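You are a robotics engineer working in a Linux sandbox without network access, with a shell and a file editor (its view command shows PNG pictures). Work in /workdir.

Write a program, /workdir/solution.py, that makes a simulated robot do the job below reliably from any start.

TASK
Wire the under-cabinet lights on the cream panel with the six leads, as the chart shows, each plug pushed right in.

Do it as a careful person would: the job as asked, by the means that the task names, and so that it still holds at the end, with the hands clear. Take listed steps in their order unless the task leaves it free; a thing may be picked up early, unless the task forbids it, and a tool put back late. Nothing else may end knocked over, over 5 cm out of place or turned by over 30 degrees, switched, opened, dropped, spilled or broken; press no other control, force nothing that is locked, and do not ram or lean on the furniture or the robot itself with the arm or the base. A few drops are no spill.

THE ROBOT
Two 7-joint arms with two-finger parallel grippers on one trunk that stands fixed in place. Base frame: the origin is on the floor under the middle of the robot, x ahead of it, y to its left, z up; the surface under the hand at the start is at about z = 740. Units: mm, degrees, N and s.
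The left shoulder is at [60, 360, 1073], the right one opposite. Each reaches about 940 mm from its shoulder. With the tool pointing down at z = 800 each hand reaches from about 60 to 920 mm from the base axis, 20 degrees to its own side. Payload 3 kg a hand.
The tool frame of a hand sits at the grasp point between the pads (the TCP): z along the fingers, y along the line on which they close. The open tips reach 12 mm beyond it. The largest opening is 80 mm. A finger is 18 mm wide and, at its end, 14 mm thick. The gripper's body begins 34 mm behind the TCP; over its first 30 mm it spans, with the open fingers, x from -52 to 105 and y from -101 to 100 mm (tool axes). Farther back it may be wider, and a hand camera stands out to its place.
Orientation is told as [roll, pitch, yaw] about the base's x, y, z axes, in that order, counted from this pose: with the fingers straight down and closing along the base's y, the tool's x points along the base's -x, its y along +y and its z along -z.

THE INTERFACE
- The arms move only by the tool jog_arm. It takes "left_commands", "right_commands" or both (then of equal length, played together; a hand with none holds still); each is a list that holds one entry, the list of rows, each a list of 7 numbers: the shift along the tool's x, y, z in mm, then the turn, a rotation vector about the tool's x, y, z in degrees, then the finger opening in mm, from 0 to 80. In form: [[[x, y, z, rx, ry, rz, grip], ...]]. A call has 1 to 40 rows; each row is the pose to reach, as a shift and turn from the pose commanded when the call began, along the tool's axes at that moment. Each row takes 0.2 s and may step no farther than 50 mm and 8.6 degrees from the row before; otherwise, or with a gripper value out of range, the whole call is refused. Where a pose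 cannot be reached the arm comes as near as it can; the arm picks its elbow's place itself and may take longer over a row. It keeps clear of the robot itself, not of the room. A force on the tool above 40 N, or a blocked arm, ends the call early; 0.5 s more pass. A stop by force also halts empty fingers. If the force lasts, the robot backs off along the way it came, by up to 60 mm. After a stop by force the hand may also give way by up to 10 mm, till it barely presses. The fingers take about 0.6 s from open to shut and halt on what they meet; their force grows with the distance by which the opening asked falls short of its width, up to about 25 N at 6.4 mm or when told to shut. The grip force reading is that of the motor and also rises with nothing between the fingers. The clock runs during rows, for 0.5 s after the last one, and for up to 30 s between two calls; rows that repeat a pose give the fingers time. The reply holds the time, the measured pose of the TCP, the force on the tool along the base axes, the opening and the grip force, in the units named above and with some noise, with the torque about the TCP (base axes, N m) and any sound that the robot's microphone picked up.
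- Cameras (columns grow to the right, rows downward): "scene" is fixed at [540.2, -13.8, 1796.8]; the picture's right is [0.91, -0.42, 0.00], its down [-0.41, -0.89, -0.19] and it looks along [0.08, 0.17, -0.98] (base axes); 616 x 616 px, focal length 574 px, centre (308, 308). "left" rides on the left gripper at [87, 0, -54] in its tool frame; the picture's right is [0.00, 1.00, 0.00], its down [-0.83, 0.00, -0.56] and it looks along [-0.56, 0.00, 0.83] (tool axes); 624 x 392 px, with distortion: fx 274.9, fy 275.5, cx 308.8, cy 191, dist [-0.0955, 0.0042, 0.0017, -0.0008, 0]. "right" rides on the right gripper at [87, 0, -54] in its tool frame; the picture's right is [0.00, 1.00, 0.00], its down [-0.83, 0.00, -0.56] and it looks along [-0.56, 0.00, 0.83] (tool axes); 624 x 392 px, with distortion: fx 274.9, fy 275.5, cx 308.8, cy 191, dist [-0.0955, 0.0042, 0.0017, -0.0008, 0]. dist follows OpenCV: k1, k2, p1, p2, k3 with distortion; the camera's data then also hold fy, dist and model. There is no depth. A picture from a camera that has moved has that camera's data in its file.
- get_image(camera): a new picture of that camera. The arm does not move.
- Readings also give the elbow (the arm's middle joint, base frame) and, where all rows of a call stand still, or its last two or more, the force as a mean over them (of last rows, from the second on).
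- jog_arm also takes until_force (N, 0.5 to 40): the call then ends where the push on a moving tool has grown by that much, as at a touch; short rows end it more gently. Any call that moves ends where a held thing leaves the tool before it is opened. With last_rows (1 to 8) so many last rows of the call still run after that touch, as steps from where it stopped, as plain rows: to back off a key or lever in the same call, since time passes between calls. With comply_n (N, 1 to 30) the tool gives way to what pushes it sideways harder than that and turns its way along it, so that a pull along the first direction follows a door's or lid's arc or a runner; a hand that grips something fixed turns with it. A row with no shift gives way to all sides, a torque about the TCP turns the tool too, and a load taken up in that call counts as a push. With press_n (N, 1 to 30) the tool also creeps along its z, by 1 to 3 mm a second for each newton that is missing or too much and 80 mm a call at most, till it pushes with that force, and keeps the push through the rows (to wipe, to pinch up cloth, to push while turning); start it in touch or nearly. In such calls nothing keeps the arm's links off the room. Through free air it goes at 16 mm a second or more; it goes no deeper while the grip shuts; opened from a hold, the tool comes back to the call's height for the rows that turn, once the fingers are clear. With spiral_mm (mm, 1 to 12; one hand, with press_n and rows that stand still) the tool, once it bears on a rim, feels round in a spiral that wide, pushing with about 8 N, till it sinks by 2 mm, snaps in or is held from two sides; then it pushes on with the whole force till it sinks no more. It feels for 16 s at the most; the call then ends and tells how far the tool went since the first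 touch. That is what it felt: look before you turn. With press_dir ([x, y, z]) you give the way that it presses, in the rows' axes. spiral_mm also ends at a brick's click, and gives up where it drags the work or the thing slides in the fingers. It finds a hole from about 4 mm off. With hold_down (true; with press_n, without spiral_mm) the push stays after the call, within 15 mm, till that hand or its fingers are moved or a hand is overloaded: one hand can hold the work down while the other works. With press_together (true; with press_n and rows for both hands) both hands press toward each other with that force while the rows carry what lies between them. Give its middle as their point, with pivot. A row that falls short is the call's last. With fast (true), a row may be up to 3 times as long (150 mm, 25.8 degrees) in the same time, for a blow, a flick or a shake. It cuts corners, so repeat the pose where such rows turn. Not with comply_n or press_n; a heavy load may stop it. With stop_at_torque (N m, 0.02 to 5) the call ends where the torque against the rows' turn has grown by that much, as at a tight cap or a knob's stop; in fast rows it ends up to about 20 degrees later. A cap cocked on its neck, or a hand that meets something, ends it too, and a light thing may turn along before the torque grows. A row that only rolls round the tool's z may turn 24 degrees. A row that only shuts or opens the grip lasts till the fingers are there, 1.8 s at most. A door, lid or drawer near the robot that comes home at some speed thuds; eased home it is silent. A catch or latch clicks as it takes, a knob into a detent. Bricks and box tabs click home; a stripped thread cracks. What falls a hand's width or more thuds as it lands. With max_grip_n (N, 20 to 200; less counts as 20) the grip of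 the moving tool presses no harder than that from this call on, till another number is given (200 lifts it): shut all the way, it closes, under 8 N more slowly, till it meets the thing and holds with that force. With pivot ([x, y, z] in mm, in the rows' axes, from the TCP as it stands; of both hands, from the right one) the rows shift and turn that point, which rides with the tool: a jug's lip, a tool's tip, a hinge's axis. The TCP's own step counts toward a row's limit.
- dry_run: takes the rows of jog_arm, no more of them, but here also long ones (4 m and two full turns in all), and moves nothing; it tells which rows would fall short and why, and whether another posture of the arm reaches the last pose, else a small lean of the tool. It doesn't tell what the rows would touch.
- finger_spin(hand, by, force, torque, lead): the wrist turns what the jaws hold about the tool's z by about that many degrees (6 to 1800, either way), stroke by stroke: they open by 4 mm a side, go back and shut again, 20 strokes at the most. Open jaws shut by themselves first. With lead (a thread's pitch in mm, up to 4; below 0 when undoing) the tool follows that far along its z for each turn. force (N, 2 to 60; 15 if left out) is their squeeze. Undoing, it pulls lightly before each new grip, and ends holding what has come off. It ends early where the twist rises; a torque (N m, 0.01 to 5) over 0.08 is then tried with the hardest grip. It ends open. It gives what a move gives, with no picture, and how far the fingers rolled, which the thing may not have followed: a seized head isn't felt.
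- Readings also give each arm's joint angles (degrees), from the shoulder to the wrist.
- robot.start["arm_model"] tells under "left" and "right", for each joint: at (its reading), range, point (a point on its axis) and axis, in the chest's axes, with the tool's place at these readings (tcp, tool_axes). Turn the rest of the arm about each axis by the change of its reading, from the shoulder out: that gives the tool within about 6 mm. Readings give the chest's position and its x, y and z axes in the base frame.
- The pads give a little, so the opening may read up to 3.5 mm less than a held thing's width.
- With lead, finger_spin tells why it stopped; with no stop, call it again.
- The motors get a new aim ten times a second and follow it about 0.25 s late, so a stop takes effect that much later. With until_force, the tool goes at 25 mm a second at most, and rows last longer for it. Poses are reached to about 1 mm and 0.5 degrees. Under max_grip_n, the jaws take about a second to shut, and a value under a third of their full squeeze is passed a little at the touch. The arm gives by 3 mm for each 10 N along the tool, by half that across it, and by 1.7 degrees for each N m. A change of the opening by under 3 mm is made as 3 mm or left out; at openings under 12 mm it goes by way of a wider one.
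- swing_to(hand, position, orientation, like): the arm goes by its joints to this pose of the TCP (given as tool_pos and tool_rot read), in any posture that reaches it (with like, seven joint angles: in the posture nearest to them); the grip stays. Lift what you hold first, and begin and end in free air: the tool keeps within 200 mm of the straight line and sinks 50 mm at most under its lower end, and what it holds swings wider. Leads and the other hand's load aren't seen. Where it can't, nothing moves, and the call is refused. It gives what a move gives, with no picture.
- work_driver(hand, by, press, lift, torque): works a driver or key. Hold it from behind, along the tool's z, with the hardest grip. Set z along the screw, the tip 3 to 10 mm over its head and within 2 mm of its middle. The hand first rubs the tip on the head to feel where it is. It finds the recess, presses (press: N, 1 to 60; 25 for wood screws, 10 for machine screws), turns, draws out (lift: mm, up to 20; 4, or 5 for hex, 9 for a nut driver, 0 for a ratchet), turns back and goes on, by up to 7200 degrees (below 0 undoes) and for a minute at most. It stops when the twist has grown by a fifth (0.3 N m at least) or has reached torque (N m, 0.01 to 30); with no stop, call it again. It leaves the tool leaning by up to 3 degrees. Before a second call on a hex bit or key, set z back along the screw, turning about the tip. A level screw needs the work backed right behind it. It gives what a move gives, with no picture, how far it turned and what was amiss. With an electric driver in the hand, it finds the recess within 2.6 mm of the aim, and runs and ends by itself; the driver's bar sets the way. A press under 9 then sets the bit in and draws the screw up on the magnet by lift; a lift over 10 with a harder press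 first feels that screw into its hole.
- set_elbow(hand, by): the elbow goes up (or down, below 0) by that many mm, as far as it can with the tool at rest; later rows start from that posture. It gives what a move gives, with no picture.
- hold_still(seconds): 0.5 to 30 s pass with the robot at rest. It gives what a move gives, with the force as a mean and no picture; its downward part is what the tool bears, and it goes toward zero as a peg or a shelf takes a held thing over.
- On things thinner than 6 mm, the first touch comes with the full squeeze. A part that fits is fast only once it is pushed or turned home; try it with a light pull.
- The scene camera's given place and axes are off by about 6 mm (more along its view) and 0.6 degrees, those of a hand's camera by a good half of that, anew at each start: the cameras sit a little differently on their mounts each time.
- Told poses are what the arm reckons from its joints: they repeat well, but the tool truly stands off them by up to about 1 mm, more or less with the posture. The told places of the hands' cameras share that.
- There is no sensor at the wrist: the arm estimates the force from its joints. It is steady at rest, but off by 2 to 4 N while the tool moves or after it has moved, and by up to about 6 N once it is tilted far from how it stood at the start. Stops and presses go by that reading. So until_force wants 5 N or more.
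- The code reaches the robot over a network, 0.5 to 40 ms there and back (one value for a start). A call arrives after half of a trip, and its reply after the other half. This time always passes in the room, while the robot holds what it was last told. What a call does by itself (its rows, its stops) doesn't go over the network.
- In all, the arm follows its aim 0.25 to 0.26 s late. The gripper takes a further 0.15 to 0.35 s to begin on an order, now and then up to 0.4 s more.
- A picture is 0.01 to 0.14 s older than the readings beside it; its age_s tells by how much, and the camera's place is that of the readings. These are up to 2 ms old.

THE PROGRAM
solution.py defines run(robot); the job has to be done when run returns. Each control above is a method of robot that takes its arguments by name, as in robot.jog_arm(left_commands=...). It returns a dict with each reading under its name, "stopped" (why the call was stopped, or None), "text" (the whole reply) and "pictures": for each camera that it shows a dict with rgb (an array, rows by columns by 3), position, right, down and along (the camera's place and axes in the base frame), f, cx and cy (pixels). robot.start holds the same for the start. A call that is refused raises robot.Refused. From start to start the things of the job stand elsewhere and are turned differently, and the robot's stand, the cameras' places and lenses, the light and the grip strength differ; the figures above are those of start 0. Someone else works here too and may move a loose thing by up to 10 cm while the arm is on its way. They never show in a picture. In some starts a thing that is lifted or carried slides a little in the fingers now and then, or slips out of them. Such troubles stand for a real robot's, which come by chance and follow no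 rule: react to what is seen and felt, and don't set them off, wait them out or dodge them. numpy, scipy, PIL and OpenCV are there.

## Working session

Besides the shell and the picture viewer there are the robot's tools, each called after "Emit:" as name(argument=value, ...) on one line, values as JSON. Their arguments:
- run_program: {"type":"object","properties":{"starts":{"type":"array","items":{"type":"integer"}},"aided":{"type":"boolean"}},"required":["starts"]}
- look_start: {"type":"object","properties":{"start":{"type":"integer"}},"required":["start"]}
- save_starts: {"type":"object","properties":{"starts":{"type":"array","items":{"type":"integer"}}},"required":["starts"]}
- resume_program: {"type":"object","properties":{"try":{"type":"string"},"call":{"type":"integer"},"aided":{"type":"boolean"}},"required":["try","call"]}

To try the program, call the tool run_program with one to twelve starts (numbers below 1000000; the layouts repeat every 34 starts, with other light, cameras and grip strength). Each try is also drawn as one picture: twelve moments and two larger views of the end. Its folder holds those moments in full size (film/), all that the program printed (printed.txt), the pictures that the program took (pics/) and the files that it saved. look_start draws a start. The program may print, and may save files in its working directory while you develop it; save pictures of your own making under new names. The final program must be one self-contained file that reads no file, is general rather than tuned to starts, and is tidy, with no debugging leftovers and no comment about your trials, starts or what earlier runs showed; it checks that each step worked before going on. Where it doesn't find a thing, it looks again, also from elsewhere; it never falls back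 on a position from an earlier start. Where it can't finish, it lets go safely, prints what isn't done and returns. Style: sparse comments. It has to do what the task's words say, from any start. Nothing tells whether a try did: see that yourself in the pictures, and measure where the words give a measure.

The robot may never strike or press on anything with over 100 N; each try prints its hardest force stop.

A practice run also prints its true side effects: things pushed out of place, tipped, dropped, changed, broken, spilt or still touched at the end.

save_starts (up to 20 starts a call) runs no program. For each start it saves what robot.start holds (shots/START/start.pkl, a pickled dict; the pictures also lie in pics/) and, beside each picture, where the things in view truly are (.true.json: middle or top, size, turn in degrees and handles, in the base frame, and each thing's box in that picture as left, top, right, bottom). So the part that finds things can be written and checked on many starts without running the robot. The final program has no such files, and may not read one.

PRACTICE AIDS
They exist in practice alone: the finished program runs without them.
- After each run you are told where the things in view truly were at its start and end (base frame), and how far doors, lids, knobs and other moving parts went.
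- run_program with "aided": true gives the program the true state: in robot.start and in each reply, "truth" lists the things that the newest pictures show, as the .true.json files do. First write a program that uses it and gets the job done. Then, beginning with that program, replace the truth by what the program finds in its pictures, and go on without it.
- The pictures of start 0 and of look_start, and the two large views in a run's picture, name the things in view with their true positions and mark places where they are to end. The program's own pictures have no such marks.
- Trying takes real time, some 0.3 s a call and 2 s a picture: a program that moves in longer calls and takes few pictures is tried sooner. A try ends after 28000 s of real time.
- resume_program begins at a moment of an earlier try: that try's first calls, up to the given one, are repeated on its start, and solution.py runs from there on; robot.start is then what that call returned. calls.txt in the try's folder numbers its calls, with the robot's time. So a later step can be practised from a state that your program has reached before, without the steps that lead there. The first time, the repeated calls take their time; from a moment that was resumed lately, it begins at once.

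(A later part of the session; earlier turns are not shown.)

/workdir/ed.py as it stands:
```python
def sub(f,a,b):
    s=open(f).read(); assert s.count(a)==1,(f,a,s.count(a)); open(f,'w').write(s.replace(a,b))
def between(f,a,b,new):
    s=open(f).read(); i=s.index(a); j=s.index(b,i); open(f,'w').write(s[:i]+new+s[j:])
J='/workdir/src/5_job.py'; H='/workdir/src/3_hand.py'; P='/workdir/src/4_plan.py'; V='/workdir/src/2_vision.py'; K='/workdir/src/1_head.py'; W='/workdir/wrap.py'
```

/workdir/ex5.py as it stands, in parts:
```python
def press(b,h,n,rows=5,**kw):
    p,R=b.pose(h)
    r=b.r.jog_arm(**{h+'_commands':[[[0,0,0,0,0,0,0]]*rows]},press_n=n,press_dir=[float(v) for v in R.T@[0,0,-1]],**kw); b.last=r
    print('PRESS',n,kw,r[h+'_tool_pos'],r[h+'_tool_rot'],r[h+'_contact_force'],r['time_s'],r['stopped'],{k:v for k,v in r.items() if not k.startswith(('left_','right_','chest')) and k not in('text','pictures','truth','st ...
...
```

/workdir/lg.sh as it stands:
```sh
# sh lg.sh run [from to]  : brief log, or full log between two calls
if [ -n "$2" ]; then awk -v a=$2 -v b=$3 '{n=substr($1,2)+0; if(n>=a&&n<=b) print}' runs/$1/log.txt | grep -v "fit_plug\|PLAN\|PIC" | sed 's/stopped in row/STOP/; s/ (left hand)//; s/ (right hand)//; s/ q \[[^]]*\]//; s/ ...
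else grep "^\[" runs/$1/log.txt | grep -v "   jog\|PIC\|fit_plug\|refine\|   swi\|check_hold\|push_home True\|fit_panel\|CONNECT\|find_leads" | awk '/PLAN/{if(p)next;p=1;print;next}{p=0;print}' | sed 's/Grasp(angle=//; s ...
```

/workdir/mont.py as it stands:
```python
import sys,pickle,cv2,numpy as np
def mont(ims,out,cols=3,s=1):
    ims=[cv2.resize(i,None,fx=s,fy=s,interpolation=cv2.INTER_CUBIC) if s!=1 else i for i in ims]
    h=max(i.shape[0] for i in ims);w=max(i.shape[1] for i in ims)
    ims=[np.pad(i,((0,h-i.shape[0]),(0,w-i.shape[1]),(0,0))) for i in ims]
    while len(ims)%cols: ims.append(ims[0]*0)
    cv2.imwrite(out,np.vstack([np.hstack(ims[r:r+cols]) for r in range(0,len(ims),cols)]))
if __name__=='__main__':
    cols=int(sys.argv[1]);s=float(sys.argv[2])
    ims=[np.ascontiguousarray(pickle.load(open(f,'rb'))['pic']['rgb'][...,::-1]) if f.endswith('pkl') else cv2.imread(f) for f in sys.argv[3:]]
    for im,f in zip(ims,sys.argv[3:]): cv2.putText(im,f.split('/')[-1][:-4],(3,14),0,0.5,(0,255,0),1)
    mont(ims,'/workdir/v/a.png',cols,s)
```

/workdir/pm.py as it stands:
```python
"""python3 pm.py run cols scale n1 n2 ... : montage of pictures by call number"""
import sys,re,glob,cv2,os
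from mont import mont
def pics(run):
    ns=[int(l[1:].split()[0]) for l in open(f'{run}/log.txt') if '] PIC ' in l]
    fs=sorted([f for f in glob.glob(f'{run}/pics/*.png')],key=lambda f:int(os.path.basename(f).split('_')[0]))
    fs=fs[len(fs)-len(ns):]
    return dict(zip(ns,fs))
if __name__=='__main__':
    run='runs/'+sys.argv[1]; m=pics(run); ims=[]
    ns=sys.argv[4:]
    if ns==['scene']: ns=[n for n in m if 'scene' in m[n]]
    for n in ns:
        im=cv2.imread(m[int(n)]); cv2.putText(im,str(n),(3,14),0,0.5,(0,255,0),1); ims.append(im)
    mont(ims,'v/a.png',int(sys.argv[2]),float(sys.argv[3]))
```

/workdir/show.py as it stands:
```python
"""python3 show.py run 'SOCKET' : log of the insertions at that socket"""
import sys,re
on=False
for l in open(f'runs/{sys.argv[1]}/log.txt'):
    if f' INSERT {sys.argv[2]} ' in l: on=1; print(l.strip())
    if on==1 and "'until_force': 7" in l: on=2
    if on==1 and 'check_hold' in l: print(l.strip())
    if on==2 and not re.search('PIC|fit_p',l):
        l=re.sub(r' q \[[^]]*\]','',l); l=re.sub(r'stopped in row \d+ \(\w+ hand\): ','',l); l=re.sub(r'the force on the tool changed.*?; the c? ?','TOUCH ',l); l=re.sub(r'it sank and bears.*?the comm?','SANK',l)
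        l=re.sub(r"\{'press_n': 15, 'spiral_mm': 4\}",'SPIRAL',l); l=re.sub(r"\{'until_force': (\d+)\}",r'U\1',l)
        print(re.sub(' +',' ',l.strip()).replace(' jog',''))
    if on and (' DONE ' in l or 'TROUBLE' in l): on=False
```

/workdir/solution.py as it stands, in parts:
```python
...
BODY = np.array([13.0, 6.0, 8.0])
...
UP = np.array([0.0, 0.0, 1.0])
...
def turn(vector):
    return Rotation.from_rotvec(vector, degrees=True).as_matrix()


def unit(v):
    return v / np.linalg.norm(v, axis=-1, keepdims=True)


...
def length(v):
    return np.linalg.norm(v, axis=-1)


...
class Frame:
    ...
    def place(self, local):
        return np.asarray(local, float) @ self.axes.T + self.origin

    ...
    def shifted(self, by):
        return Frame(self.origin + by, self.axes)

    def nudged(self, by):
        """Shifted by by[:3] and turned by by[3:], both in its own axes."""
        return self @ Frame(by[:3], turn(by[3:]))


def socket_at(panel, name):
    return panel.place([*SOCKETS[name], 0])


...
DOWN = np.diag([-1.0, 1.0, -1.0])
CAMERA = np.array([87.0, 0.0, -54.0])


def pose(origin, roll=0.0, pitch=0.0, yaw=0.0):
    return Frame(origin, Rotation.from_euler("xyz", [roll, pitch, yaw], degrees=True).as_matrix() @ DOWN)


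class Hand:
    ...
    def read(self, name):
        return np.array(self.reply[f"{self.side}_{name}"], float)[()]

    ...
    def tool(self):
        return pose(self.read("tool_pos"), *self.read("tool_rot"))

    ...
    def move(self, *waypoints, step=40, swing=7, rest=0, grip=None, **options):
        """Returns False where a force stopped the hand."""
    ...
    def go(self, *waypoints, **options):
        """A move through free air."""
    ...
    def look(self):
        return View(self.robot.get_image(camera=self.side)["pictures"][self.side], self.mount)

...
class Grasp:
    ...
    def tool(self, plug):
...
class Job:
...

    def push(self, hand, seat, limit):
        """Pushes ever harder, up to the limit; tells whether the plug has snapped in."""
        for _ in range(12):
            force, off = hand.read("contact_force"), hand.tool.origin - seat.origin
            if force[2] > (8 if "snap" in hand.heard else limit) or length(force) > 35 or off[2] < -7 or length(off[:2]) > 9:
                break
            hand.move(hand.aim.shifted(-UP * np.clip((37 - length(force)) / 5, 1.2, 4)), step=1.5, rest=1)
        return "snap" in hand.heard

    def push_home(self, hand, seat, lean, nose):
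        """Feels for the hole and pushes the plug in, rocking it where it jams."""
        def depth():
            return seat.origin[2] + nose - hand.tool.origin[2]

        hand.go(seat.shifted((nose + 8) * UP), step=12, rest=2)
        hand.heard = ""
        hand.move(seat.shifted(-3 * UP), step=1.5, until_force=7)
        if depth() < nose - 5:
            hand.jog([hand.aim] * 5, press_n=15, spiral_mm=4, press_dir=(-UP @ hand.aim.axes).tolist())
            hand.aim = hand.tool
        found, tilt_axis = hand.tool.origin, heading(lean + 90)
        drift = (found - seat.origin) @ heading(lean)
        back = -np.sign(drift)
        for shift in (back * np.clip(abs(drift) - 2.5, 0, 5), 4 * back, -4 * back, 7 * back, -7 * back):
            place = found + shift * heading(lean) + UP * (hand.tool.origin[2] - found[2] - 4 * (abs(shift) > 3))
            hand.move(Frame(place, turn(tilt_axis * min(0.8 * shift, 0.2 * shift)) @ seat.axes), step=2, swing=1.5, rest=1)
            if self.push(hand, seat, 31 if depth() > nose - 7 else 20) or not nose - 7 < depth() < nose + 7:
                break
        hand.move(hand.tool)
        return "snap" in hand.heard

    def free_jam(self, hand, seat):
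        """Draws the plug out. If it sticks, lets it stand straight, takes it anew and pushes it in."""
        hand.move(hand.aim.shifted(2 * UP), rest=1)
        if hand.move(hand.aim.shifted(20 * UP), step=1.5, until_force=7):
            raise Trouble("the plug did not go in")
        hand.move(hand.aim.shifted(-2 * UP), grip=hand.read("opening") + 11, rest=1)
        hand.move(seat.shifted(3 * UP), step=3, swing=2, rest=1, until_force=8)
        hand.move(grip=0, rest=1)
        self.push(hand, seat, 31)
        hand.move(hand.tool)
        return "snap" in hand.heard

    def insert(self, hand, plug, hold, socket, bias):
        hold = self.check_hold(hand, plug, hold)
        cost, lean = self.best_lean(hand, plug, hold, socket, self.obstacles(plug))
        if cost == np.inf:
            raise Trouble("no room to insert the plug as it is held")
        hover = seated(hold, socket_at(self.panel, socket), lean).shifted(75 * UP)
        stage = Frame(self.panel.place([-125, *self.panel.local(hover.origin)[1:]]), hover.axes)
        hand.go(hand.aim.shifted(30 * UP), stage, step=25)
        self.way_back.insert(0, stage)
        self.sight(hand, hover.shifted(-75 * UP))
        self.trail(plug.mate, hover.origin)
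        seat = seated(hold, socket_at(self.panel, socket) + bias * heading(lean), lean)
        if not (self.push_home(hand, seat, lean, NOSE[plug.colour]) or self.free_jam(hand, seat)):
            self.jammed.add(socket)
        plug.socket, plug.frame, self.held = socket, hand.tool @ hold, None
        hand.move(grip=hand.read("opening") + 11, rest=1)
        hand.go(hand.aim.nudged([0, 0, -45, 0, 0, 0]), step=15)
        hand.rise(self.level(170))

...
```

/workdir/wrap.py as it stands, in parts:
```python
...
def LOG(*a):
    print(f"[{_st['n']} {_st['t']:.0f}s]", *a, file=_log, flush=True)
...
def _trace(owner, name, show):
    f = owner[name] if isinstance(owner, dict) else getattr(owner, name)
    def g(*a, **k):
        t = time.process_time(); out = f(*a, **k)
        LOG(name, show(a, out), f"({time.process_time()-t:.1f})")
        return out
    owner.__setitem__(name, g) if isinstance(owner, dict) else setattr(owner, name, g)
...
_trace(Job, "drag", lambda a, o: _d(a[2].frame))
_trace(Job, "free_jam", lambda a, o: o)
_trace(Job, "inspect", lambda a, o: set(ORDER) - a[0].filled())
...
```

```bash
cd /workdir && python3 show.py 025_start15 "BRASS PUCK";  python3 show.py 025_start15 "BLACK PUCK"; grep -h "inspect" runs/025*/log.txt | cut -c1-80
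```

```text
[139 217s] INSERT BRASS PUCK lean 270 0.5
[140 217s] check_hold [-2.2 -0.  13. ] ang 45.1 -> [ 0.2 -1.1 -0. ] (0.1)
[147 228s] r 14 U7 [813.8, -66.3, 811.6] [0.1, -45.2, 89.7] F [0.2, -1.2, 2.6] o 11.3 TOUCH
[148 244s] r 5 SPIRAL [814.8, -68.6, 805.5] [1.8, -48.3, 88.1] F [0.5, -2.1, 1.1] o 11.3 SANK [1.0, -2.5, -5.4]
[149 246s] r 4 [814.7, -68.2, 806.4] [0.5, -45.2, 89.3] F [-0.3, 0.3, 1.3] o 11.3
[150 247s] r 4 [814.8, -68.2, 806.4] [0.2, -45.2, 89.6] F [-7.0, -2.5, 10.0] o 11.3
[151 248s] r 4 [814.8, -68.3, 806.3] [-0.1, -45.5, 89.9] F [-6.3, -1.9, 16.0] o 11.3
[152 250s] r 4 [815.2, -68.6, 806.0] [-0.1, -45.6, 89.9] F [-9.1, -2.8, 22.7] o 11.6
[153 251s] r 3 [814.7, -70.0, 801.1] [0.0, -45.5, 89.9] F [-10.8, -6.7, 20.1] o 11.6
[154 252s] r 3 [814.9, -70.0, 801.1] [-0.1, -45.5, 89.9] F [-12.3, -8.1, 23.9] o 11.6
[155 253s] r 3 [815.3, -72.1, 794.4] [0.1, -44.9, 89.8] F [-10.1, -10.4, 17.2] o 11.9
[156 254s] r 3 [815.4, -72.1, 794.3] [0.0, -45.1, 89.8] F [-10.7, -10.3, 21.3] o 11.9
[157 255s] r 3 [815.5, -72.1, 794.2] [0.0, -45.3, 89.8] F [-12.5, -10.8, 25.0] o 11.9
[158 256s] r 2 [815.7, -72.1, 794.1] [0.0, -45.3, 89.8] F [-13.6, -10.8, 26.8] o 11.9
[159 257s] r 2 [815.8, -72.1, 794.1] [0.0, -45.4, 89.8] F [-14.4, -11.0, 28.6] o 11.9
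[160 258s] r 2 [816.0, -72.1, 793.9] [0.0, -45.5, 89.8] F [-14.9, -11.2, 30.7] o 11.9
[161 260s] r 8 [816.0, -70.7, 795.6] [-0.2, -41.8, 90.0] F [-8.4, -13.8, 11.2] o 11.9
[162 262s] r 4 [816.1, -70.6, 795.5] [-0.2, -42.0, 90.0] F [-10.8, -13.0, 15.7] o 11.9
[163 263s] r 3 [816.3, -70.6, 795.4] [-0.3, -42.2, 90.1] F [-13.5, -13.8, 20.8] o 11.9
[164 264s] r 3 [816.4, -70.6, 795.3] [-0.3, -42.3, 90.2] F [-15.0, -14.1, 24.1] o 11.9
[165 265s] r 2 [816.5, -70.6, 795.2] [-0.3, -42.4, 90.2] F [-15.7, -14.3, 26.0] o 11.9
[166 266s] r 2 [816.6, -70.7, 795.0] [-0.2, -42.4, 90.2] F [-16.3, -14.8, 27.7] o 11.9
[167 268s] r 8 [816.5, -71.8, 794.9] [0.0, -46.1, 89.7] F [1.5, -1.0, 6.4] o 11.9
[168 269s] r 4 [816.5, -71.8, 794.5] [0.0, -46.3, 89.8] F [-1.2, -1.4, 12.7] o 11.9
[169 270s] r 4 [816.4, -71.9, 794.3] [0.1, -46.4, 89.9] F [-3.2, -2.1, 18.2] o 11.9
[170 272s] r 4 [816.5, -71.9, 793.8] [0.1, -46.5, 89.9] F [-6.3, -2.4, 25.6] o 11.9
[171 273s] r 3 [816.7, -71.8, 793.1] [0.0, -46.5, 89.9] F [-5.0, -1.1, 28.8] o 11.9
[172 274s] r 3 [816.8, -71.8, 793.1] [0.2, -46.5, 89.8] F [-9.1, -2.4, 31.3] o 11.9
[173 276s] r 10 [816.8, -69.4, 796.0] [0.1, -39.2, 89.7] F [-6.4, -16.1, 12.3] o 11.9
[174 278s] r 4 [816.9, -69.3, 796.0] [0.1, -39.4, 89.8] F [-9.0, -16.5, 17.0] o 11.9
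[175 279s] r 3 [817.1, -69.2, 795.8] [0.1, -39.6, 89.8] F [-11.9, -17.1, 22.0] o 11.9
[176 280s] r 2 [817.2, -69.1, 795.8] [0.1, -39.7, 89.8] F [-13.0, -17.1, 23.7] o 11.9
[177 281s] r 2 [817.3, -69.1, 795.9] [0.1, -39.8, 89.8] F [-13.9, -17.5, 25.5] o 11.9
[178 282s] r 2 [817.2, -69.2, 795.4] [-0.1, -39.8, 89.9] F [-11.2, -16.6, 25.4] o 11.9
[179 283s] r 2 [817.3, -69.1, 795.1] [-0.1, -39.8, 89.9] F [-12.0, -16.4, 27.5] o 11.9
[180 284s] r 2 [817.4, -69.0, 794.9] [-0.1, -39.9, 89.9] F [-12.9, -16.6, 29.2] o 11.9
[181 286s] r 11 [816.1, -73.6, 794.8] [-0.5, -46.3, 89.8] F [3.7, 2.3, 5.0] o 11.9
[182 288s] r 4 [816.3, -73.8, 794.5] [-0.1, -46.7, 89.9] F [1.7, 2.9, 13.2] o 11.9
[183 289s] r 4 [816.6, -73.4, 794.0] [0.0, -46.7, 89.8] F [-1.4, 0.4, 19.9] o 11.9
[184 290s] r 4 [816.7, -73.4, 793.7] [0.0, -46.7, 89.9] F [-2.9, 0.2, 24.4] o 11.9
[185 291s] r 3 [816.9, -73.5, 793.4] [0.1, -46.5, 89.8] F [-4.9, 1.9, 29.7] o 11.9
[186 292s] r 2 [817.0, -73.5, 793.3] [0.0, -46.4, 89.9] F [-7.8, 2.2, 30.9] o 11.9
[187 293s] r 2 [817.0, -73.6, 793.2] [0.0, -46.4, 89.8] F [-9.6, 2.2, 33.8] o 11.9
[188 294s] r 1 [816.8, -73.8, 794.9] [0.2, -46.5, 89.7] F [-1.3, -1.1, 4.2] o 11.9
[188 294s] push_home False off [ 3.5 -7.8 -4.6] (0.3)
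[189 295s] r 2 [816.9, -73.9, 795.6] [0.1, -46.4, 89.7] F [0.7, -0.9, 0.1] o 11.9
[190 298s] r 14 U7 [817.1, -73.7, 814.8] [0.1, -46.4, 89.8] F [0.8, -1.3, -1.8] o 11.9
[190 298s] TROUBLE the plug did not go in
[224 342s] INSERT BRASS PUCK lean 270 1.2
[225 342s] check_hold [-1.9  0.  13.3] ang 44.8 -> [-0. -1.  0.] (0.1)
[232 353s] r 14 U7 [813.7, -65.0, 809.7] [0.0, -44.7, 89.7] F [0.9, -2.7, 0.4] o 11.3 TOUCH
[233 358s] r 5 SPIRAL [815.7, -65.7, 799.8] [-0.3, -48.0, 90.1] F [3.0, -1.8, 1.9] o 11.3 SANK snap [1.9, -0.9, -9.8]
[234 359s] r 4 [816.0, -65.1, 800.2] [0.1, -45.4, 89.8] F [0.9, 2.0, 2.8] o 11.3
[235 360s] r 4 [816.0, -65.1, 800.1] [0.0, -45.4, 89.7] F [-1.9, 1.3, 9.3] o 11.3
[236 361s] r 1 [816.0, -65.2, 800.1] [0.0, -45.4, 89.7] F [1.9, 0.2, 0.2] o 11.3
[236 361s] push_home True off [ 2.6 -0.7 0.3] (0.0)
[237 362s] r 2 [815.9, -65.1, 800.1] [0.0, -45.4, 89.6] F [1.9, -0.8, -0.6] o 22.3
[238 364s] r 4 [816.1, -97.8, 831.3] [-0.1, -45.4, 89.6] F [0.2, -1.2, 0.7] o 22.3
[239 365s] r 3 [816.0, -97.5, 948.4] [0.1, -45.3, 89.5] F [1.1, -0.8, -2.1] o 22.3
[239 365s] DONE BRASS PUCK lean/side/z [-1. 2.6 0.4] real 808
[352 498s] INSERT BLACK PUCK lean 270 10.4
[353 498s] check_hold [-2.4 -0.  13.1] ang 45.2 -> [ 0.4 -1.2 -0. ] (0.1)
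[360 509s] r 14 U7 [760.0, -139.2, 808.0] [-0.1, -45.2, 89.7] F [1.3, -2.0, -0.9] o 11.3 TOUCH
[361 526s] r 5 SPIRAL [761.0, -143.3, 802.8] [-0.2, -45.5, 91.7] F [-2.0, -0.9, 9.4] o 11.3 [1.1, -4.0, -3.9]
[362 527s] r 3 [760.6, -142.9, 802.9] [0.0, -44.8, 89.5] F [-2.1, -2.9, 11.6] o 11.3
[363 528s] r 4 [760.8, -142.8, 801.8] [0.0, -45.0, 89.6] F [-4.3, -0.9, 16.1] o 11.3
[364 530s] r 4 [761.0, -143.2, 801.2] [-0.1, -45.1, 89.7] F [-6.8, -2.9, 23.2] o 11.3
[365 531s] r 3 [761.1, -143.1, 801.1] [-0.1, -45.0, 89.7] F [-8.5, -3.1, 27.9] o 11.3
[366 532s] r 3 [761.2, -143.1, 801.1] [-0.2, -45.1, 89.8] F [-10.0, -3.3, 32.0] o 11.3
[367 534s] r 5 [761.3, -142.1, 800.8] [0.1, -42.0, 89.3] F [-4.8, -7.5, 17.3] o 11.3
[368 535s] r 4 [761.3, -142.0, 800.6] [0.1, -42.0, 89.3] F [-6.9, -7.8, 22.6] o 11.3
[369 536s] r 3 [761.4, -142.0, 800.6] [0.1, -42.1, 89.4] F [-8.8, -8.0, 28.6] o 11.3
[370 537s] r 2 [761.5, -141.9, 800.5] [0.0, -42.2, 89.5] F [-9.4, -8.2, 30.6] o 11.6
[371 538s] r 2 [761.0, -140.6, 795.8] [0.1, -42.2, 89.7] F [-6.0, -5.2, 22.0] o 11.6
[372 539s] r 3 [761.0, -140.6, 795.7] [-0.1, -42.2, 89.8] F [-8.3, -6.2, 28.0] o 11.6
[373 540s] r 2 [761.1, -140.6, 795.7] [-0.1, -42.3, 89.8] F [-8.9, -6.3, 30.1] o 11.6
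[374 541s] r 2 [761.1, -140.3, 792.9] [0.0, -42.1, 89.7] F [-8.5, -6.9, 27.5] o 11.6
[375 542s] r 1 [761.0, -140.2, 793.0] [0.1, -41.9, 89.5] F [-2.9, -4.5, 10.3] o 11.6
[375 542s] push_home False off [ 0.7 0.1 -7.1] (0.1)
[376 542s] r 2 [761.0, -140.2, 793.0] [0.1, -41.8, 89.4] F [-1.6, -4.0, 5.9] o 11.6
[377 544s] r 14 U7 [760.5, -140.1, 793.0] [0.2, -41.7, 89.3] F [0.1, -2.3, -2.2] o 11.6 TOUCH
[378 546s] r 2 [761.2, -139.3, 793.0] [0.0, -41.7, 89.4] F [1.2, -1.5, 2.6] o 22.6
[379 547s] r 5 U8 [759.7, -139.3, 801.6] [0.1, -45.0, 89.3] F [1.2, -1.6, -0.6] o 22.6
[380 548s] r 2 [760.0, -139.3, 801.9] [0.0, -45.1, 89.4] F [2.8, -2.0, 0.4] o 11.3
[381 549s] r 4 [760.1, -139.4, 801.9] [0.1, -45.2, 89.5] F [-1.5, -2.6, 10.2] o 11.3
[382 551s] r 4 [760.4, -139.2, 801.7] [0.0, -45.4, 89.6] F [-3.3, -2.9, 16.1] o 11.3
[383 552s] r 4 [760.8, -139.3, 801.4] [-0.2, -45.5, 89.8] F [-3.1, -1.5, 23.9] o 11.3
[384 553s] r 3 [760.9, -139.3, 801.3] [-0.2, -45.4, 89.6] F [-5.4, -1.7, 30.3] o 11.3
[385 554s] r 2 [760.8, -139.4, 801.1] [-0.3, -45.3, 89.6] F [-5.9, -2.4, 31.6] o 11.3
[386 555s] r 1 [760.9, -139.2, 801.1] [0.2, -44.9, 89.1] F [0.7, -3.0, 4.5] o 11.3
[386 555s] free_jam False (0.1)
[387 556s] r 2 [760.8, -139.2, 801.1] [0.2, -44.9, 89.0] F [1.5, -1.6, -0.1] o 22.3
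[388 558s] r 3 [760.0, -171.0, 831.5] [0.2, -44.9, 89.0] F [2.1, -0.9, -1.3] o 22.3
[389 559s] r 3 [760.1, -170.0, 947.7] [0.1, -44.8, 88.9] F [0.5, -1.6, -1.0] o 22.3
[389 559s] DONE BLACK PUCK lean/side/z [-1. 0.6 0.9] real 1163
[482 804s] inspect set() (0.4)
[438 676s] inspect set() (0.4)
[691 1072s] inspect set() (0.4)
[444 701s] inspect set() (0.3)
[455 713s] inspect set() (0.4)
[453 728s] inspect set() (0.4)
[480 735s] inspect set() (0.4)
[543 856s] inspect set() (0.4)
[438 716s] inspect set() (0.3)
[455 750s] inspect set() (0.4)
[469 745s] inspect set() (0.4)
[443 715s] inspect set() (0.3)
```

```bash
cd /workdir && cat > exp1.py <<'E'

def _run(robot):
    h = Hand(robot, "right"); h.grip = 0
    def truth():
        out = robot.get_image(camera="scene")
        LOG([t["centre"] for t in out["truth"] if "plug" in t["name"] and t["centre"][2] > 770])
    h.look(); truth()
    mouth = np.array([815.0, -56.0, 779.0])
    h.move(grip=22, rest=1)
    lean = unit(-h.aim.axes[:, 2] * [1, 1, 0])
    tip = h.aim.axes @ [9, 0, 12]
    at = h.aim.origin + tip
    goal = at + lean * ((mouth - at) @ lean); goal[2] = 779 + 26 + 6
    h.move(h.aim.shifted(goal - at), step=5, rest=1)
    h.move(grip=8, rest=2); h.look()
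    h.move(h.aim.shifted(-12 * UP), step=1.5, until_force=8, rest=1); h.look()
    LOG("tip", h.tool.place([9, 0, 12]) - mouth - [0, 0, 26])
    for _ in range(6):
        f = h.read("contact_force")
        if length(f) > 33: break
        h.move(h.aim.shifted(-UP * np.clip((37 - length(f)) / 5, 1.2, 4)), step=1.5, rest=1)
        LOG("tip", h.tool.place([9, 0, 12]) - mouth - [0, 0, 26])
    h.look(); truth()
    h.move(h.tool); h.move(grip=22, rest=1)
    h.go(h.aim.nudged([0, 0, -40, 0, 0, 0]), step=15); truth()
E
(cat src/[0-9]*.py wrap.py exp1.py) > solution.py; python3 -c "import solution"; rm -f log.txt
```

```text
(no output)
```

Emit:
resume_program(try="025_start16", call=128, aided=true)

```text
start 16: the program ran to its end; ended at 233 s after 20 calls; force stops 0; side effects: none; picture: runs/026_start16/film.png
truly, at the start (base frame, mm): red supply lead middle [570.0, 345.0, 749.0]; red supply plug middle [570.0, 511.0, 754.0], turned -75.0 degrees; red supply plug middle [570.0, 179.0, 754.0], turned -52.0 degrees; red supply lead middle [622.0, 345.0, 749.0]; red supply plug middle [622.0, 511.0, 754.0], turned -75.0 degrees; red supply plug middle [622.0, 179.0, 754.0], turned -53.0 degrees; grey sensor lead middle [674.0, 345.0, 749.0]; grey sensor plug middle [674.0, 513.0, 754.0], turned -79.0 degrees; grey sensor plug middle [674.0, 177.0, 754.0], turned -57.0 degrees; white lamp lead middle [570.0, -85.0, 749.0]; white lamp plug middle [570.0, 80.0, 754.0], turned -71.0 degrees; white lamp plug middle [570.0, -250.0, 754.0], turned -59.0 degrees; white lamp lead middle [622.0, -85.0, 749.0]; white lamp plug middle [622.0, 80.0, 754.0], turned -71.0 degrees; white lamp plug middle [622.0, -250.0, 754.0], turned -59.0 degrees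; white lamp lead middle [674.0, -85.0, 749.0]
truly, at the end (base frame, mm): red supply lead middle [570.0, 345.0, 749.0]; red supply plug middle [570.0, 511.0, 754.0], turned -151.0 degrees; red supply plug middle [570.0, 179.0, 754.0], turned -6.0 degrees; red supply lead middle [622.0, 345.0, 749.0]; red supply plug middle [622.0, 511.0, 754.0], turned -148.0 degrees; red supply plug middle [622.0, 179.0, 754.0], turned 4.0 degrees; grey sensor lead middle [674.0, 345.0, 749.0]; grey sensor plug middle [674.0, 513.0, 754.0], turned -148.0 degrees; grey sensor plug middle [674.0, 177.0, 754.0], turned -14.0 degrees; white lamp lead middle [570.0, -85.0, 749.0]; white lamp plug middle [570.0, 80.0, 754.0], turned -168.0 degrees; white lamp plug middle [570.0, -251.0, 754.0], turned -14.0 degrees; white lamp lead middle [822.0, -15.0, 876.0]; white lamp plug middle [816.0, 55.0, 791.0], turned -91.0 degrees; white lamp plug middle [814.0, -56.0, 791.0], turned -90.0 degrees; white lamp lead middle [768.0, -81.0, 781.0]
```

```bash
cd /workdir && sh lg.sh 026_start16 0 30; python3 pm.py 026_start16 2 0.8 $(grep "PIC right" runs/026_start16/log.txt | sed 's/^\[\([0-9]*\) .*/\1/')
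```

```text
[2 0s] [[815.0, 55.0, 791.0], [814.0, -55.0, 792.0]]
[3 217s] jog r 2 [814.1, -67.2, 799.6] [-0.1, -45.5, 90.2] F [-1.0, -4.8, 0.6] o 22.4 
[4 219s] jog r 7 [814.2, -57.9, 825.9] [-0.1, -45.5, 90.2] F [-1.4, -2.4, -1.8] o 22.4 
[5 220s] jog r 3 [814.2, -58.0, 825.8] [-0.1, -45.5, 90.2] F [-1.5, -2.4, -1.9] o 8.4 
[7 222s] jog r 9 {'until_force': 8} [815.1, -58.5, 821.0] [-0.1, -45.5, 90.2] F [-1.8, -3.1, -0.6] o 8.4 STOP 8: the force on the tool changed by as much as was asked; th
[8 222s] tip [ 0.1 -0.2 1.2]
[9 224s] jog r 4 [815.3, -58.1, 820.7] [-0.3, -45.6, 90.2] F [-2.6, -3.1, 4.7] o 8.6 
[9 224s] tip [0.4 0.2 0.9]
[10 225s] jog r 4 [815.5, -58.6, 820.1] [0.0, -45.5, 90.0] F [-4.0, -3.0, 11.9] o 8.6 
[10 225s] tip [ 0.5 -0.3 0.3]
[11 226s] jog r 4 [815.7, -58.7, 819.5] [0.0, -45.6, 90.0] F [-5.3, -3.4, 17.7] o 8.8 
[11 226s] tip [ 0.7 -0.4 -0.3]
[12 228s] jog r 4 [816.1, -58.0, 819.3] [0.0, -45.8, 90.0] F [-7.3, -2.8, 24.5] o 9.0 
[12 228s] tip [ 1.1 0.3 -0.5]
[13 229s] jog r 3 [816.1, -57.8, 819.2] [-0.1, -45.9, 90.1] F [-7.0, -3.0, 28.3] o 9.0 
[13 229s] tip [ 1.1 0.6 -0.6]
[14 230s] jog r 3 [816.2, -57.8, 819.1] [-0.1, -45.9, 90.1] F [-7.9, -2.0, 30.2] o 9.2 
[14 230s] tip [ 1.2 0.6 -0.7]
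[16 230s] [[816.0, 55.0, 791.0], [815.0, -55.0, 791.0]]
[17 231s] jog r 1 [815.9, -58.2, 819.7] [0.3, -45.9, 89.9] F [-2.8, -4.3, 2.3] o 8.6 
[18 232s] jog r 2 [816.5, -57.8, 818.4] [0.3, -45.9, 89.9] F [-2.3, -3.2, -0.1] o 21.6 
[19 233s] jog r 3 [817.3, -86.3, 846.2] [0.2, -45.9, 89.9] F [0.3, -1.2, -1.4] o 21.6 
[20 233s] [[816.0, 55.0, 791.0], [814.0, -56.0, 791.0]]
```

View /workdir/v/a.png

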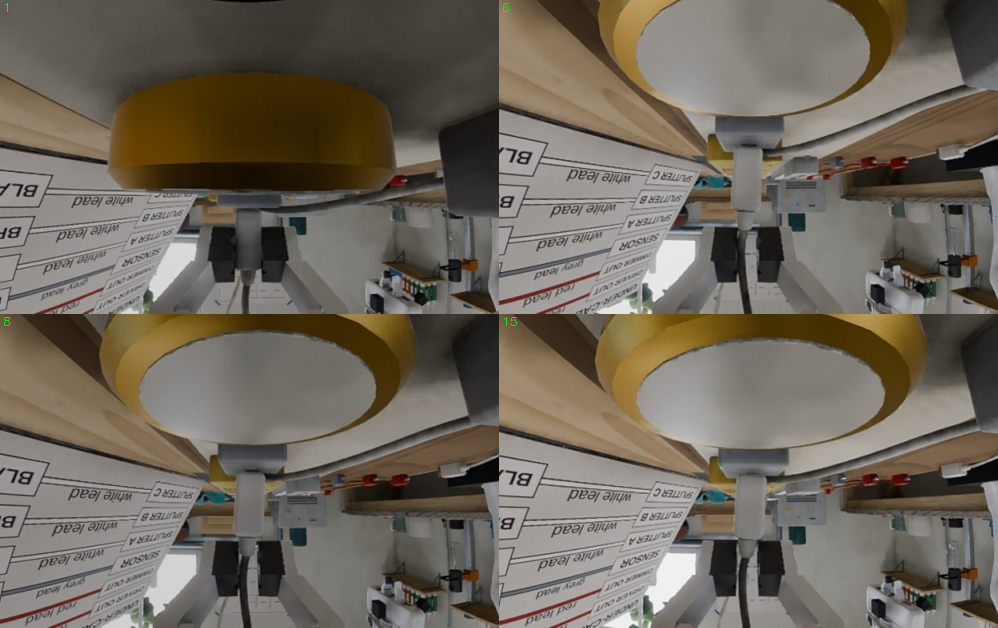

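```bash
cd /workdir && python3 show.py 025_start20 "BRASS PUCK" | head -22;  python3 show.py 022_start2 "BRASS PUCK" | head -12; grep fit_panel runs/025_start15/log.txt | awk '{print $1,$4,$5,$6,$7}' | sed -n 5p;  grep fit_panel runs/025_start20/log.txt | awk '{print $1,$4,$5,$6,$7}' | sed -n 5p; grep fit_panel runs/022_start2/log.txt | awk '{print $1,$4,$5,$6,$7}' | sed -n 5p
```

```text
[111 180s] INSERT BRASS PUCK lean 270 0.0
[112 180s] check_hold [-2.   0.  13.5] ang 44.9 -> [-0.4 -1.2 -0. ] (0.1)
[119 192s] r 14 U7 [810.0, -67.0, 808.6] [-0.1, -44.8, 89.4] F [-2.7, 3.5, 4.5] o 10.8 TOUCH
[120 209s] r 5 SPIRAL [812.2, -71.4, 804.3] [-0.3, -45.5, 92.1] F [-1.2, 5.0, 8.7] o 10.8 [1.6, -4.7, -4.2]
[121 210s] r 4 [812.0, -70.0, 805.2] [0.4, -42.4, 89.9] F [-4.3, 0.1, 10.1] o 10.8
[122 211s] r 4 [812.3, -70.3, 805.0] [0.3, -42.7, 90.1] F [-7.0, -0.6, 16.1] o 10.8
[123 213s] r 4 [812.4, -71.7, 804.1] [0.1, -42.8, 90.1] F [-8.9, -1.9, 20.9] o 11.2
[124 214s] r 3 [812.6, -71.8, 804.0] [0.1, -42.9, 90.1] F [-10.6, -2.2, 25.5] o 11.2
[125 215s] r 3 [813.1, -74.4, 801.7] [0.3, -42.9, 89.9] F [-12.7, -6.5, 24.2] o 11.2
[126 216s] r 3 [812.8, -77.4, 796.5] [0.3, -42.6, 89.9] F [-11.1, -10.2, 19.7] o 11.2
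[127 217s] r 3 [813.4, -76.3, 796.7] [0.1, -41.3, 89.8] F [-8.9, -12.9, 15.9] o 11.2
[128 219s] r 6 [812.7, -77.6, 793.9] [0.1, -45.4, 89.7] F [-2.8, 0.1, 10.6] o 11.2
[129 221s] r 7 [814.3, -73.5, 795.5] [-0.2, -39.0, 89.8] F [-6.2, -12.0, 16.2] o 11.2
[130 222s] r 4 [814.4, -74.7, 792.7] [-0.2, -39.1, 89.8] F [-8.7, -12.9, 18.3] o 11.2
[131 223s] r 1 [814.3, -74.8, 792.5] [0.0, -39.0, 89.7] F [-1.6, 4.6, 8.4] o 11.2
[131 223s] push_home False off [ 3.6 -8.6 -7.9] (0.2)
[132 224s] r 2 [813.9, -75.1, 792.6] [0.0, -38.7, 89.5] F [0.5, 3.2, 4.8] o 11.2
[133 227s] r 14 U7 [813.3, -74.5, 810.7] [0.2, -38.6, 89.6] F [-2.7, 2.1, 0.5] o 11.2
[133 227s] TROUBLE the plug did not go in
[166 271s] INSERT BRASS PUCK lean 180 2.0
[167 271s] check_hold [-3.2  0.  13.9] ang 49.9 -> [-0.1  0.  -1.2] (0.1)
[174 282s] r 14 U7 [799.3, -49.8, 804.9] [-0.9, -49.6, 1.1] F [-1.0, -0.2, 1.1] o 15.0 TOUCH
[96 151s] INSERT BRASS PUCK lean 270 11.1
[97 151s] check_hold [ 1.3 -0.  15.9] ang 50.2 -> [-1.  1.  0.] (0.1)
[104 163s] r 14 U7 [813.2, -68.1, 809.0] [0.0, -50.3, 89.7] F [-1.9, -0.8, 1.0] o 11.2 TOUCH
[105 180s] r 5 SPIRAL [811.0, -72.6, 803.6] [-1.6, -50.2, 93.6] F [10.1, -2.0, 5.6] o 11.2 [-2.4, -4.4, -5.3]
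[106 182s] r 5 [810.7, -71.1, 804.1] [0.5, -48.8, 89.6] F [5.2, -2.4, 8.1] o 11.2
[107 183s] r 4 [810.7, -71.2, 804.0] [0.3, -49.0, 89.6] F [3.2, -2.9, 15.1] o 11.2
[108 185s] r 4 [811.0, -72.3, 802.6] [0.0, -49.2, 89.7] F [4.1, -3.1, 20.3] o 11.2
[109 186s] r 4 [811.6, -74.1, 801.1] [0.2, -49.3, 89.6] F [1.2, -7.7, 24.0] o 11.2
[110 187s] r 3 [811.7, -76.5, 795.4] [0.1, -47.5, 89.4] F [2.5, -15.6, 16.8] o 11.6
[111 188s] r 3 [811.2, -74.8, 794.2] [0.5, -46.7, 88.9] F [-1.4, -16.0, 19.1] o 11.2
[112 190s] r 6 [809.2, -74.4, 795.6] [0.0, -47.7, 90.2] F [2.1, 1.7, 18.0] o 11.2
[113 192s] r 7 [810.8, -72.6, 795.0] [0.8, -44.6, 89.1] F [-2.5, -16.4, 17.3] o 11.2
[145 [817.7 134.7 778.7] -0.37
[117 [813.5 134.7 779.6] 0.15
[102 [815.7 133.2 780. ]
```

```bash
cd /workdir && python3 - <<'E'
from ed import *
between(J,"    def free_jam(","    def insert(",'''    def press(self, hand, seat, socket):
        """Presses on the standing plug's shoulders, astride its cord; tells whether it is right in."""
        shoulder = socket_at(self.panel, socket) + 2 * BODY[0] * UP
        across = seat.axes[:, 1]
        shoulder += across * ((hand.tool.origin - shoulder) @ across)
        home = Frame(shoulder - seat.axes @ TIP, seat.axes)
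        hand.move(hand.tool, grip=hand.read("opening") + 11, rest=1)
        hand.go(home.shifted(6.5 * UP), step=5, swing=2, rest=1)
        hand.move(grip=8, rest=2)
        hand.move(home.shifted(-5 * UP), step=1.5, rest=1, until_force=8)
        for rock in (0, 3, -3, 6, -6):
            if rock:
                hand.move(Frame(hand.tool.origin + rock / 2 * unit(np.cross(across, UP)), turn(across * rock) @ seat.axes), step=2, swing=2)
            self.push(hand, home, 29)
            if hand.tool.origin[2] < home.origin[2] + (1.8 if "snap" in hand.heard else 1):
                break
        height = hand.tool.origin[2] - home.origin[2]
        hand.move(hand.tool.shifted(3 * UP), step=3, rest=1)
        hand.move(grip=22, rest=1)
        return -3 < height < 1.8

''')
sub(J,'''            if force[2] > (8 if "snap" in hand.heard else limit) or length''','''            if force[2] > limit or (until_snap and "snap" in hand.heard) or length''')
sub(J,"    def push(self, hand, seat, limit):","    def push(self, hand, seat, limit, until_snap=False):")
sub(J,"31 if depth() > nose - 7 else 20) or","31 if depth() > nose - 7 else 20, until_snap=True) or")
sub(H,"CAMERA = np.array([87.0, 0.0, -54.0])","CAMERA = np.array([87.0, 0.0, -54.0])\nTIP = np.array([9.0, 0.0, 12.0])  # the fingertips' edge on the camera's side")
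sub(W,'_trace(Job, "free_jam", lambda a, o: o)','_trace(Job, "press", lambda a, o: o)')
E
cat > exp1.py <<'E'

def _run(robot):
    job = Job(robot)
    h = min(job.hands, key=lambda h: h.aim.origin[2]); h.grip = 0
    cases = [((812.2, -71.4), [813.5, 134.7, 779.6], 0.15, "BRASS PUCK", (0, -45, 89.8)), ((814.8, -68.6), [817.7, 134.7, 778.7], -0.37, "BRASS PUCK", (0, -45, 89.7)),
             ((811.0, -72.6), [815.7, 133.2, 780], 0, "BRASS PUCK", (0, -50, 89.7)), ((818.1, 112.7), [818, 133.4, 778.3], 0, "SPLITTER A", (0, -36.3, -90.2))]
    _, o, a, socket, rot = min(cases, key=lambda c: length(h.aim.origin[:2] - c[0]))
    job.panel = Frame(o, turn(UP * a))
    def truth():
        out = robot.get_image(camera="scene")
        LOG([(t["centre"], t["tilt"]) for t in out["truth"] if "plug" in t["name"] and t["centre"][2] > 760])
    h.look(); truth()
    mv = h.move
    def move(*a, **k):
        out = mv(*a, **k)
        if k.get("grip") == 8: h.look(); truth()
        return out
    h.move = move
    job.press(h, pose([0, 0, 0], *rot), socket)
    h.look(); truth()
E
(cat src/[0-9]*.py wrap.py exp1.py) > solution.py; python3 -c "import solution"; rm -f log.txt
```

```text
(no output)
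```

Emit:
resume_program(try="025_start20", call=120, aided=true)

```text
start 20: the program ran to its end; ended at 226 s after 18 calls; force stops 0; side effects: lights lead white4 is still touched; lights lead white5 is still touched; picture: runs/027_start20/film.png
truly, at the start (base frame, mm): red supply lead middle [570.0, 345.0, 749.0]; red supply plug middle [570.0, 511.0, 754.0], turned -75.0 degrees; red supply plug middle [570.0, 179.0, 754.0], turned -52.0 degrees; red supply lead middle [622.0, 345.0, 749.0]; red supply plug middle [622.0, 511.0, 754.0], turned -75.0 degrees; red supply plug middle [622.0, 179.0, 754.0], turned -53.0 degrees; grey sensor lead middle [674.0, 345.0, 749.0]; grey sensor plug middle [674.0, 513.0, 754.0], turned -79.0 degrees; grey sensor plug middle [674.0, 177.0, 754.0], turned -57.0 degrees; white lamp lead middle [570.0, -85.0, 749.0]; white lamp plug middle [570.0, 80.0, 754.0], turned -71.0 degrees; white lamp plug middle [570.0, -250.0, 754.0], turned -59.0 degrees; white lamp lead middle [622.0, -85.0, 749.0]; white lamp plug middle [622.0, 80.0, 754.0], turned -71.0 degrees; white lamp plug middle [622.0, -250.0, 754.0], turned -59.0 degrees; white lamp lead middle [674.0, -85.0, 749.0]
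truly, at the end (base frame, mm): red supply lead middle [570.0, 346.0, 749.0]; red supply plug middle [569.0, 511.0, 754.0], turned 3.0 degrees; red supply plug middle [569.0, 180.0, 754.0], turned -177.0 degrees; red supply lead middle [622.0, 345.0, 749.0]; red supply plug middle [621.0, 511.0, 754.0], turned 4.0 degrees; red supply plug middle [621.0, 180.0, 754.0], turned -176.0 degrees; grey sensor lead middle [674.0, 345.0, 749.0]; grey sensor plug middle [673.0, 513.0, 754.0], turned -10.0 degrees; grey sensor plug middle [673.0, 177.0, 754.0], turned -166.0 degrees; white lamp lead middle [569.0, -84.0, 749.0]; white lamp plug middle [569.0, 81.0, 754.0], turned -6.0 degrees; white lamp plug middle [568.0, -250.0, 754.0], turned -168.0 degrees; white lamp lead middle [823.0, -9.0, 876.0]; white lamp plug middle [814.0, 56.0, 791.0], turned -90.0 degrees; white lamp plug middle [813.0, -59.0, 795.0], turned -90.0 degrees; white lamp lead middle [757.0, -86.0, 784.0]
```

Emit:
resume_program(try="025_start15", call=148, aided=true)

```text
start 15: the program ran to its end; ended at 263 s after 19 calls; force stops 0; side effects: lights lead white4 is still touched; picture: runs/028_start15/film.png
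truly, at the start (base frame, mm): red supply lead middle [570.0, 345.0, 749.0]; red supply plug middle [570.0, 511.0, 754.0], turned -75.0 degrees; red supply plug middle [570.0, 179.0, 754.0], turned -52.0 degrees; red supply lead middle [622.0, 345.0, 749.0]; red supply plug middle [622.0, 511.0, 754.0], turned -75.0 degrees; red supply plug middle [622.0, 179.0, 754.0], turned -53.0 degrees; grey sensor lead middle [674.0, 345.0, 749.0]; grey sensor plug middle [674.0, 513.0, 754.0], turned -79.0 degrees; grey sensor plug middle [674.0, 177.0, 754.0], turned -57.0 degrees; white lamp lead middle [570.0, -85.0, 749.0]; white lamp plug middle [570.0, 80.0, 754.0], turned -71.0 degrees; white lamp plug middle [570.0, -250.0, 754.0], turned -59.0 degrees; white lamp lead middle [622.0, -85.0, 749.0]; white lamp plug middle [622.0, 80.0, 754.0], turned -71.0 degrees; white lamp plug middle [622.0, -250.0, 754.0], turned -59.0 degrees; white lamp lead middle [674.0, -85.0, 749.0]
truly, at the end (base frame, mm): red supply lead middle [570.0, 345.0, 749.0]; red supply plug middle [570.0, 511.0, 754.0], turned 20.0 degrees; red supply plug middle [570.0, 179.0, 754.0], turned 97.0 degrees; red supply lead middle [622.0, 345.0, 749.0]; red supply plug middle [622.0, 511.0, 754.0], turned 164.0 degrees; red supply plug middle [622.0, 179.0, 754.0], turned -22.0 degrees; grey sensor lead middle [674.0, 345.0, 749.0]; grey sensor plug middle [674.0, 513.0, 754.0], turned 173.0 degrees; grey sensor plug middle [674.0, 177.0, 754.0], turned -166.0 degrees; white lamp lead middle [570.0, -85.0, 749.0]; white lamp plug middle [570.0, 81.0, 754.0], turned -11.0 degrees; white lamp plug middle [571.0, -251.0, 754.0], turned -165.0 degrees; white lamp lead middle [821.0, -8.0, 878.0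]; white lamp plug middle [816.0, 56.0, 791.0], turned -90.0 degrees; white lamp plug middle [815.0, -58.0, 797.0], turned -98.0 degrees; white lamp lead middle [775.0, -85.0, 782.0]
```

Emit:
resume_program(try="022_start2", call=105, aided=true)

```text
start 2: the program ran to its end; ended at 192 s after 13 calls; force stops 0; side effects: lights lead white4 is still touched; lights lead white5 is still touched; picture: runs/029_start2/film.png
truly, at the start (base frame, mm): red supply lead middle [570.0, 345.0, 749.0]; red supply plug middle [570.0, 511.0, 754.0], turned -75.0 degrees; red supply plug middle [570.0, 179.0, 754.0], turned -53.0 degrees; red supply lead middle [622.0, 345.0, 749.0]; red supply plug middle [622.0, 511.0, 754.0], turned -75.0 degrees; red supply plug middle [622.0, 179.0, 754.0], turned -53.0 degrees; grey sensor lead middle [674.0, 345.0, 749.0]; grey sensor plug middle [674.0, 513.0, 754.0], turned -79.0 degrees; grey sensor plug middle [674.0, 177.0, 754.0], turned -57.0 degrees; white lamp lead middle [570.0, -85.0, 749.0]; white lamp plug middle [570.0, 80.0, 754.0], turned -71.0 degrees; white lamp plug middle [570.0, -251.0, 754.0], turned -59.0 degrees; white lamp lead middle [622.0, -85.0, 749.0]; white lamp plug middle [622.0, 80.0, 754.0], turned -71.0 degrees; white lamp plug middle [622.0, -251.0, 754.0], turned -59.0 degrees; white lamp lead middle [674.0, -85.0, 749.0]
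truly, at the end (base frame, mm): red supply lead middle [570.0, 345.0, 749.0]; red supply plug middle [570.0, 511.0, 754.0], turned 37.0 degrees; red supply plug middle [570.0, 179.0, 754.0], turned 20.0 degrees; red supply lead middle [622.0, 345.0, 749.0]; red supply plug middle [622.0, 511.0, 754.0], turned 48.0 degrees; red supply plug middle [622.0, 179.0, 754.0], turned 42.0 degrees; grey sensor lead middle [674.0, 345.0, 749.0]; grey sensor plug middle [674.0, 513.0, 754.0], turned -139.0 degrees; grey sensor plug middle [674.0, 177.0, 754.0], turned -23.0 degrees; white lamp lead middle [570.0, -85.0, 749.0]; white lamp plug middle [570.0, 80.0, 754.0], turned -34.0 degrees; white lamp plug middle [570.0, -250.0, 754.0], turned -150.0 degrees; white lamp lead middle [800.0, -20.0, 870.0]; white lamp plug middle [814.0, 55.0, 791.0], turned -91.0 degrees; white lamp plug middle [811.0, -64.0, 793.0], turned -90.0 degrees; white lamp lead middle [755.0, -86.0, 793.0]
```

Emit:
resume_program(try="022_start1", call=213, aided=true)

```text
start 1: the program ran to its end; ended at 368 s after 17 calls; force stops 0; side effects: none; picture: runs/030_start1/film.png
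truly, at the start (base frame, mm): red supply lead middle [570.0, 345.0, 749.0]; red supply plug middle [570.0, 511.0, 754.0], turned -75.0 degrees; red supply plug middle [570.0, 179.0, 754.0], turned -52.0 degrees; red supply lead middle [622.0, 345.0, 749.0]; red supply plug middle [622.0, 511.0, 754.0], turned -75.0 degrees; red supply plug middle [622.0, 179.0, 754.0], turned -53.0 degrees; grey sensor lead middle [674.0, 345.0, 749.0]; grey sensor plug middle [674.0, 513.0, 754.0], turned -79.0 degrees; grey sensor plug middle [674.0, 177.0, 754.0], turned -57.0 degrees; white lamp lead middle [570.0, -85.0, 749.0]; white lamp plug middle [570.0, 80.0, 754.0], turned -71.0 degrees; white lamp plug middle [570.0, -250.0, 754.0], turned -59.0 degrees; white lamp lead middle [622.0, -85.0, 749.0]; white lamp plug middle [622.0, 80.0, 754.0], turned -71.0 degrees; white lamp plug middle [622.0, -250.0, 754.0], turned -59.0 degrees; white lamp lead middle [674.0, -85.0, 749.0]
truly, at the end (base frame, mm): red supply lead middle [570.0, 344.0, 749.0]; red supply plug middle [571.0, 178.0, 754.0], turned 9.0 degrees; red supply lead middle [622.0, 344.0, 749.0]; red supply plug middle [623.0, 178.0, 754.0], turned 8.0 degrees; grey sensor lead middle [674.0, 344.0, 749.0]; grey sensor plug middle [675.0, 512.0, 754.0], turned -143.0 degrees; grey sensor plug middle [675.0, 176.0, 754.0], turned -3.0 degrees; white lamp lead middle [752.0, 19.0, 795.0]; white lamp plug middle [817.0, 101.0, 794.0], turned -90.0 degrees; white lamp plug middle [645.0, -92.0, 754.0], turned 178.0 degrees; white lamp lead middle [822.0, -16.0, 876.0]; white lamp plug middle [817.0, 53.0, 791.0], turned -90.0 degrees; white lamp plug middle [815.0, -57.0, 791.0], turned -89.0 degrees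; white lamp lead middle [791.0, -71.0, 869.0]; white lamp plug middle [817.0, 14.0, 791.0], turned -90.0 degrees; white lamp plug middle [759.0, -133.0, 791.0], turned -90.0 degrees
```

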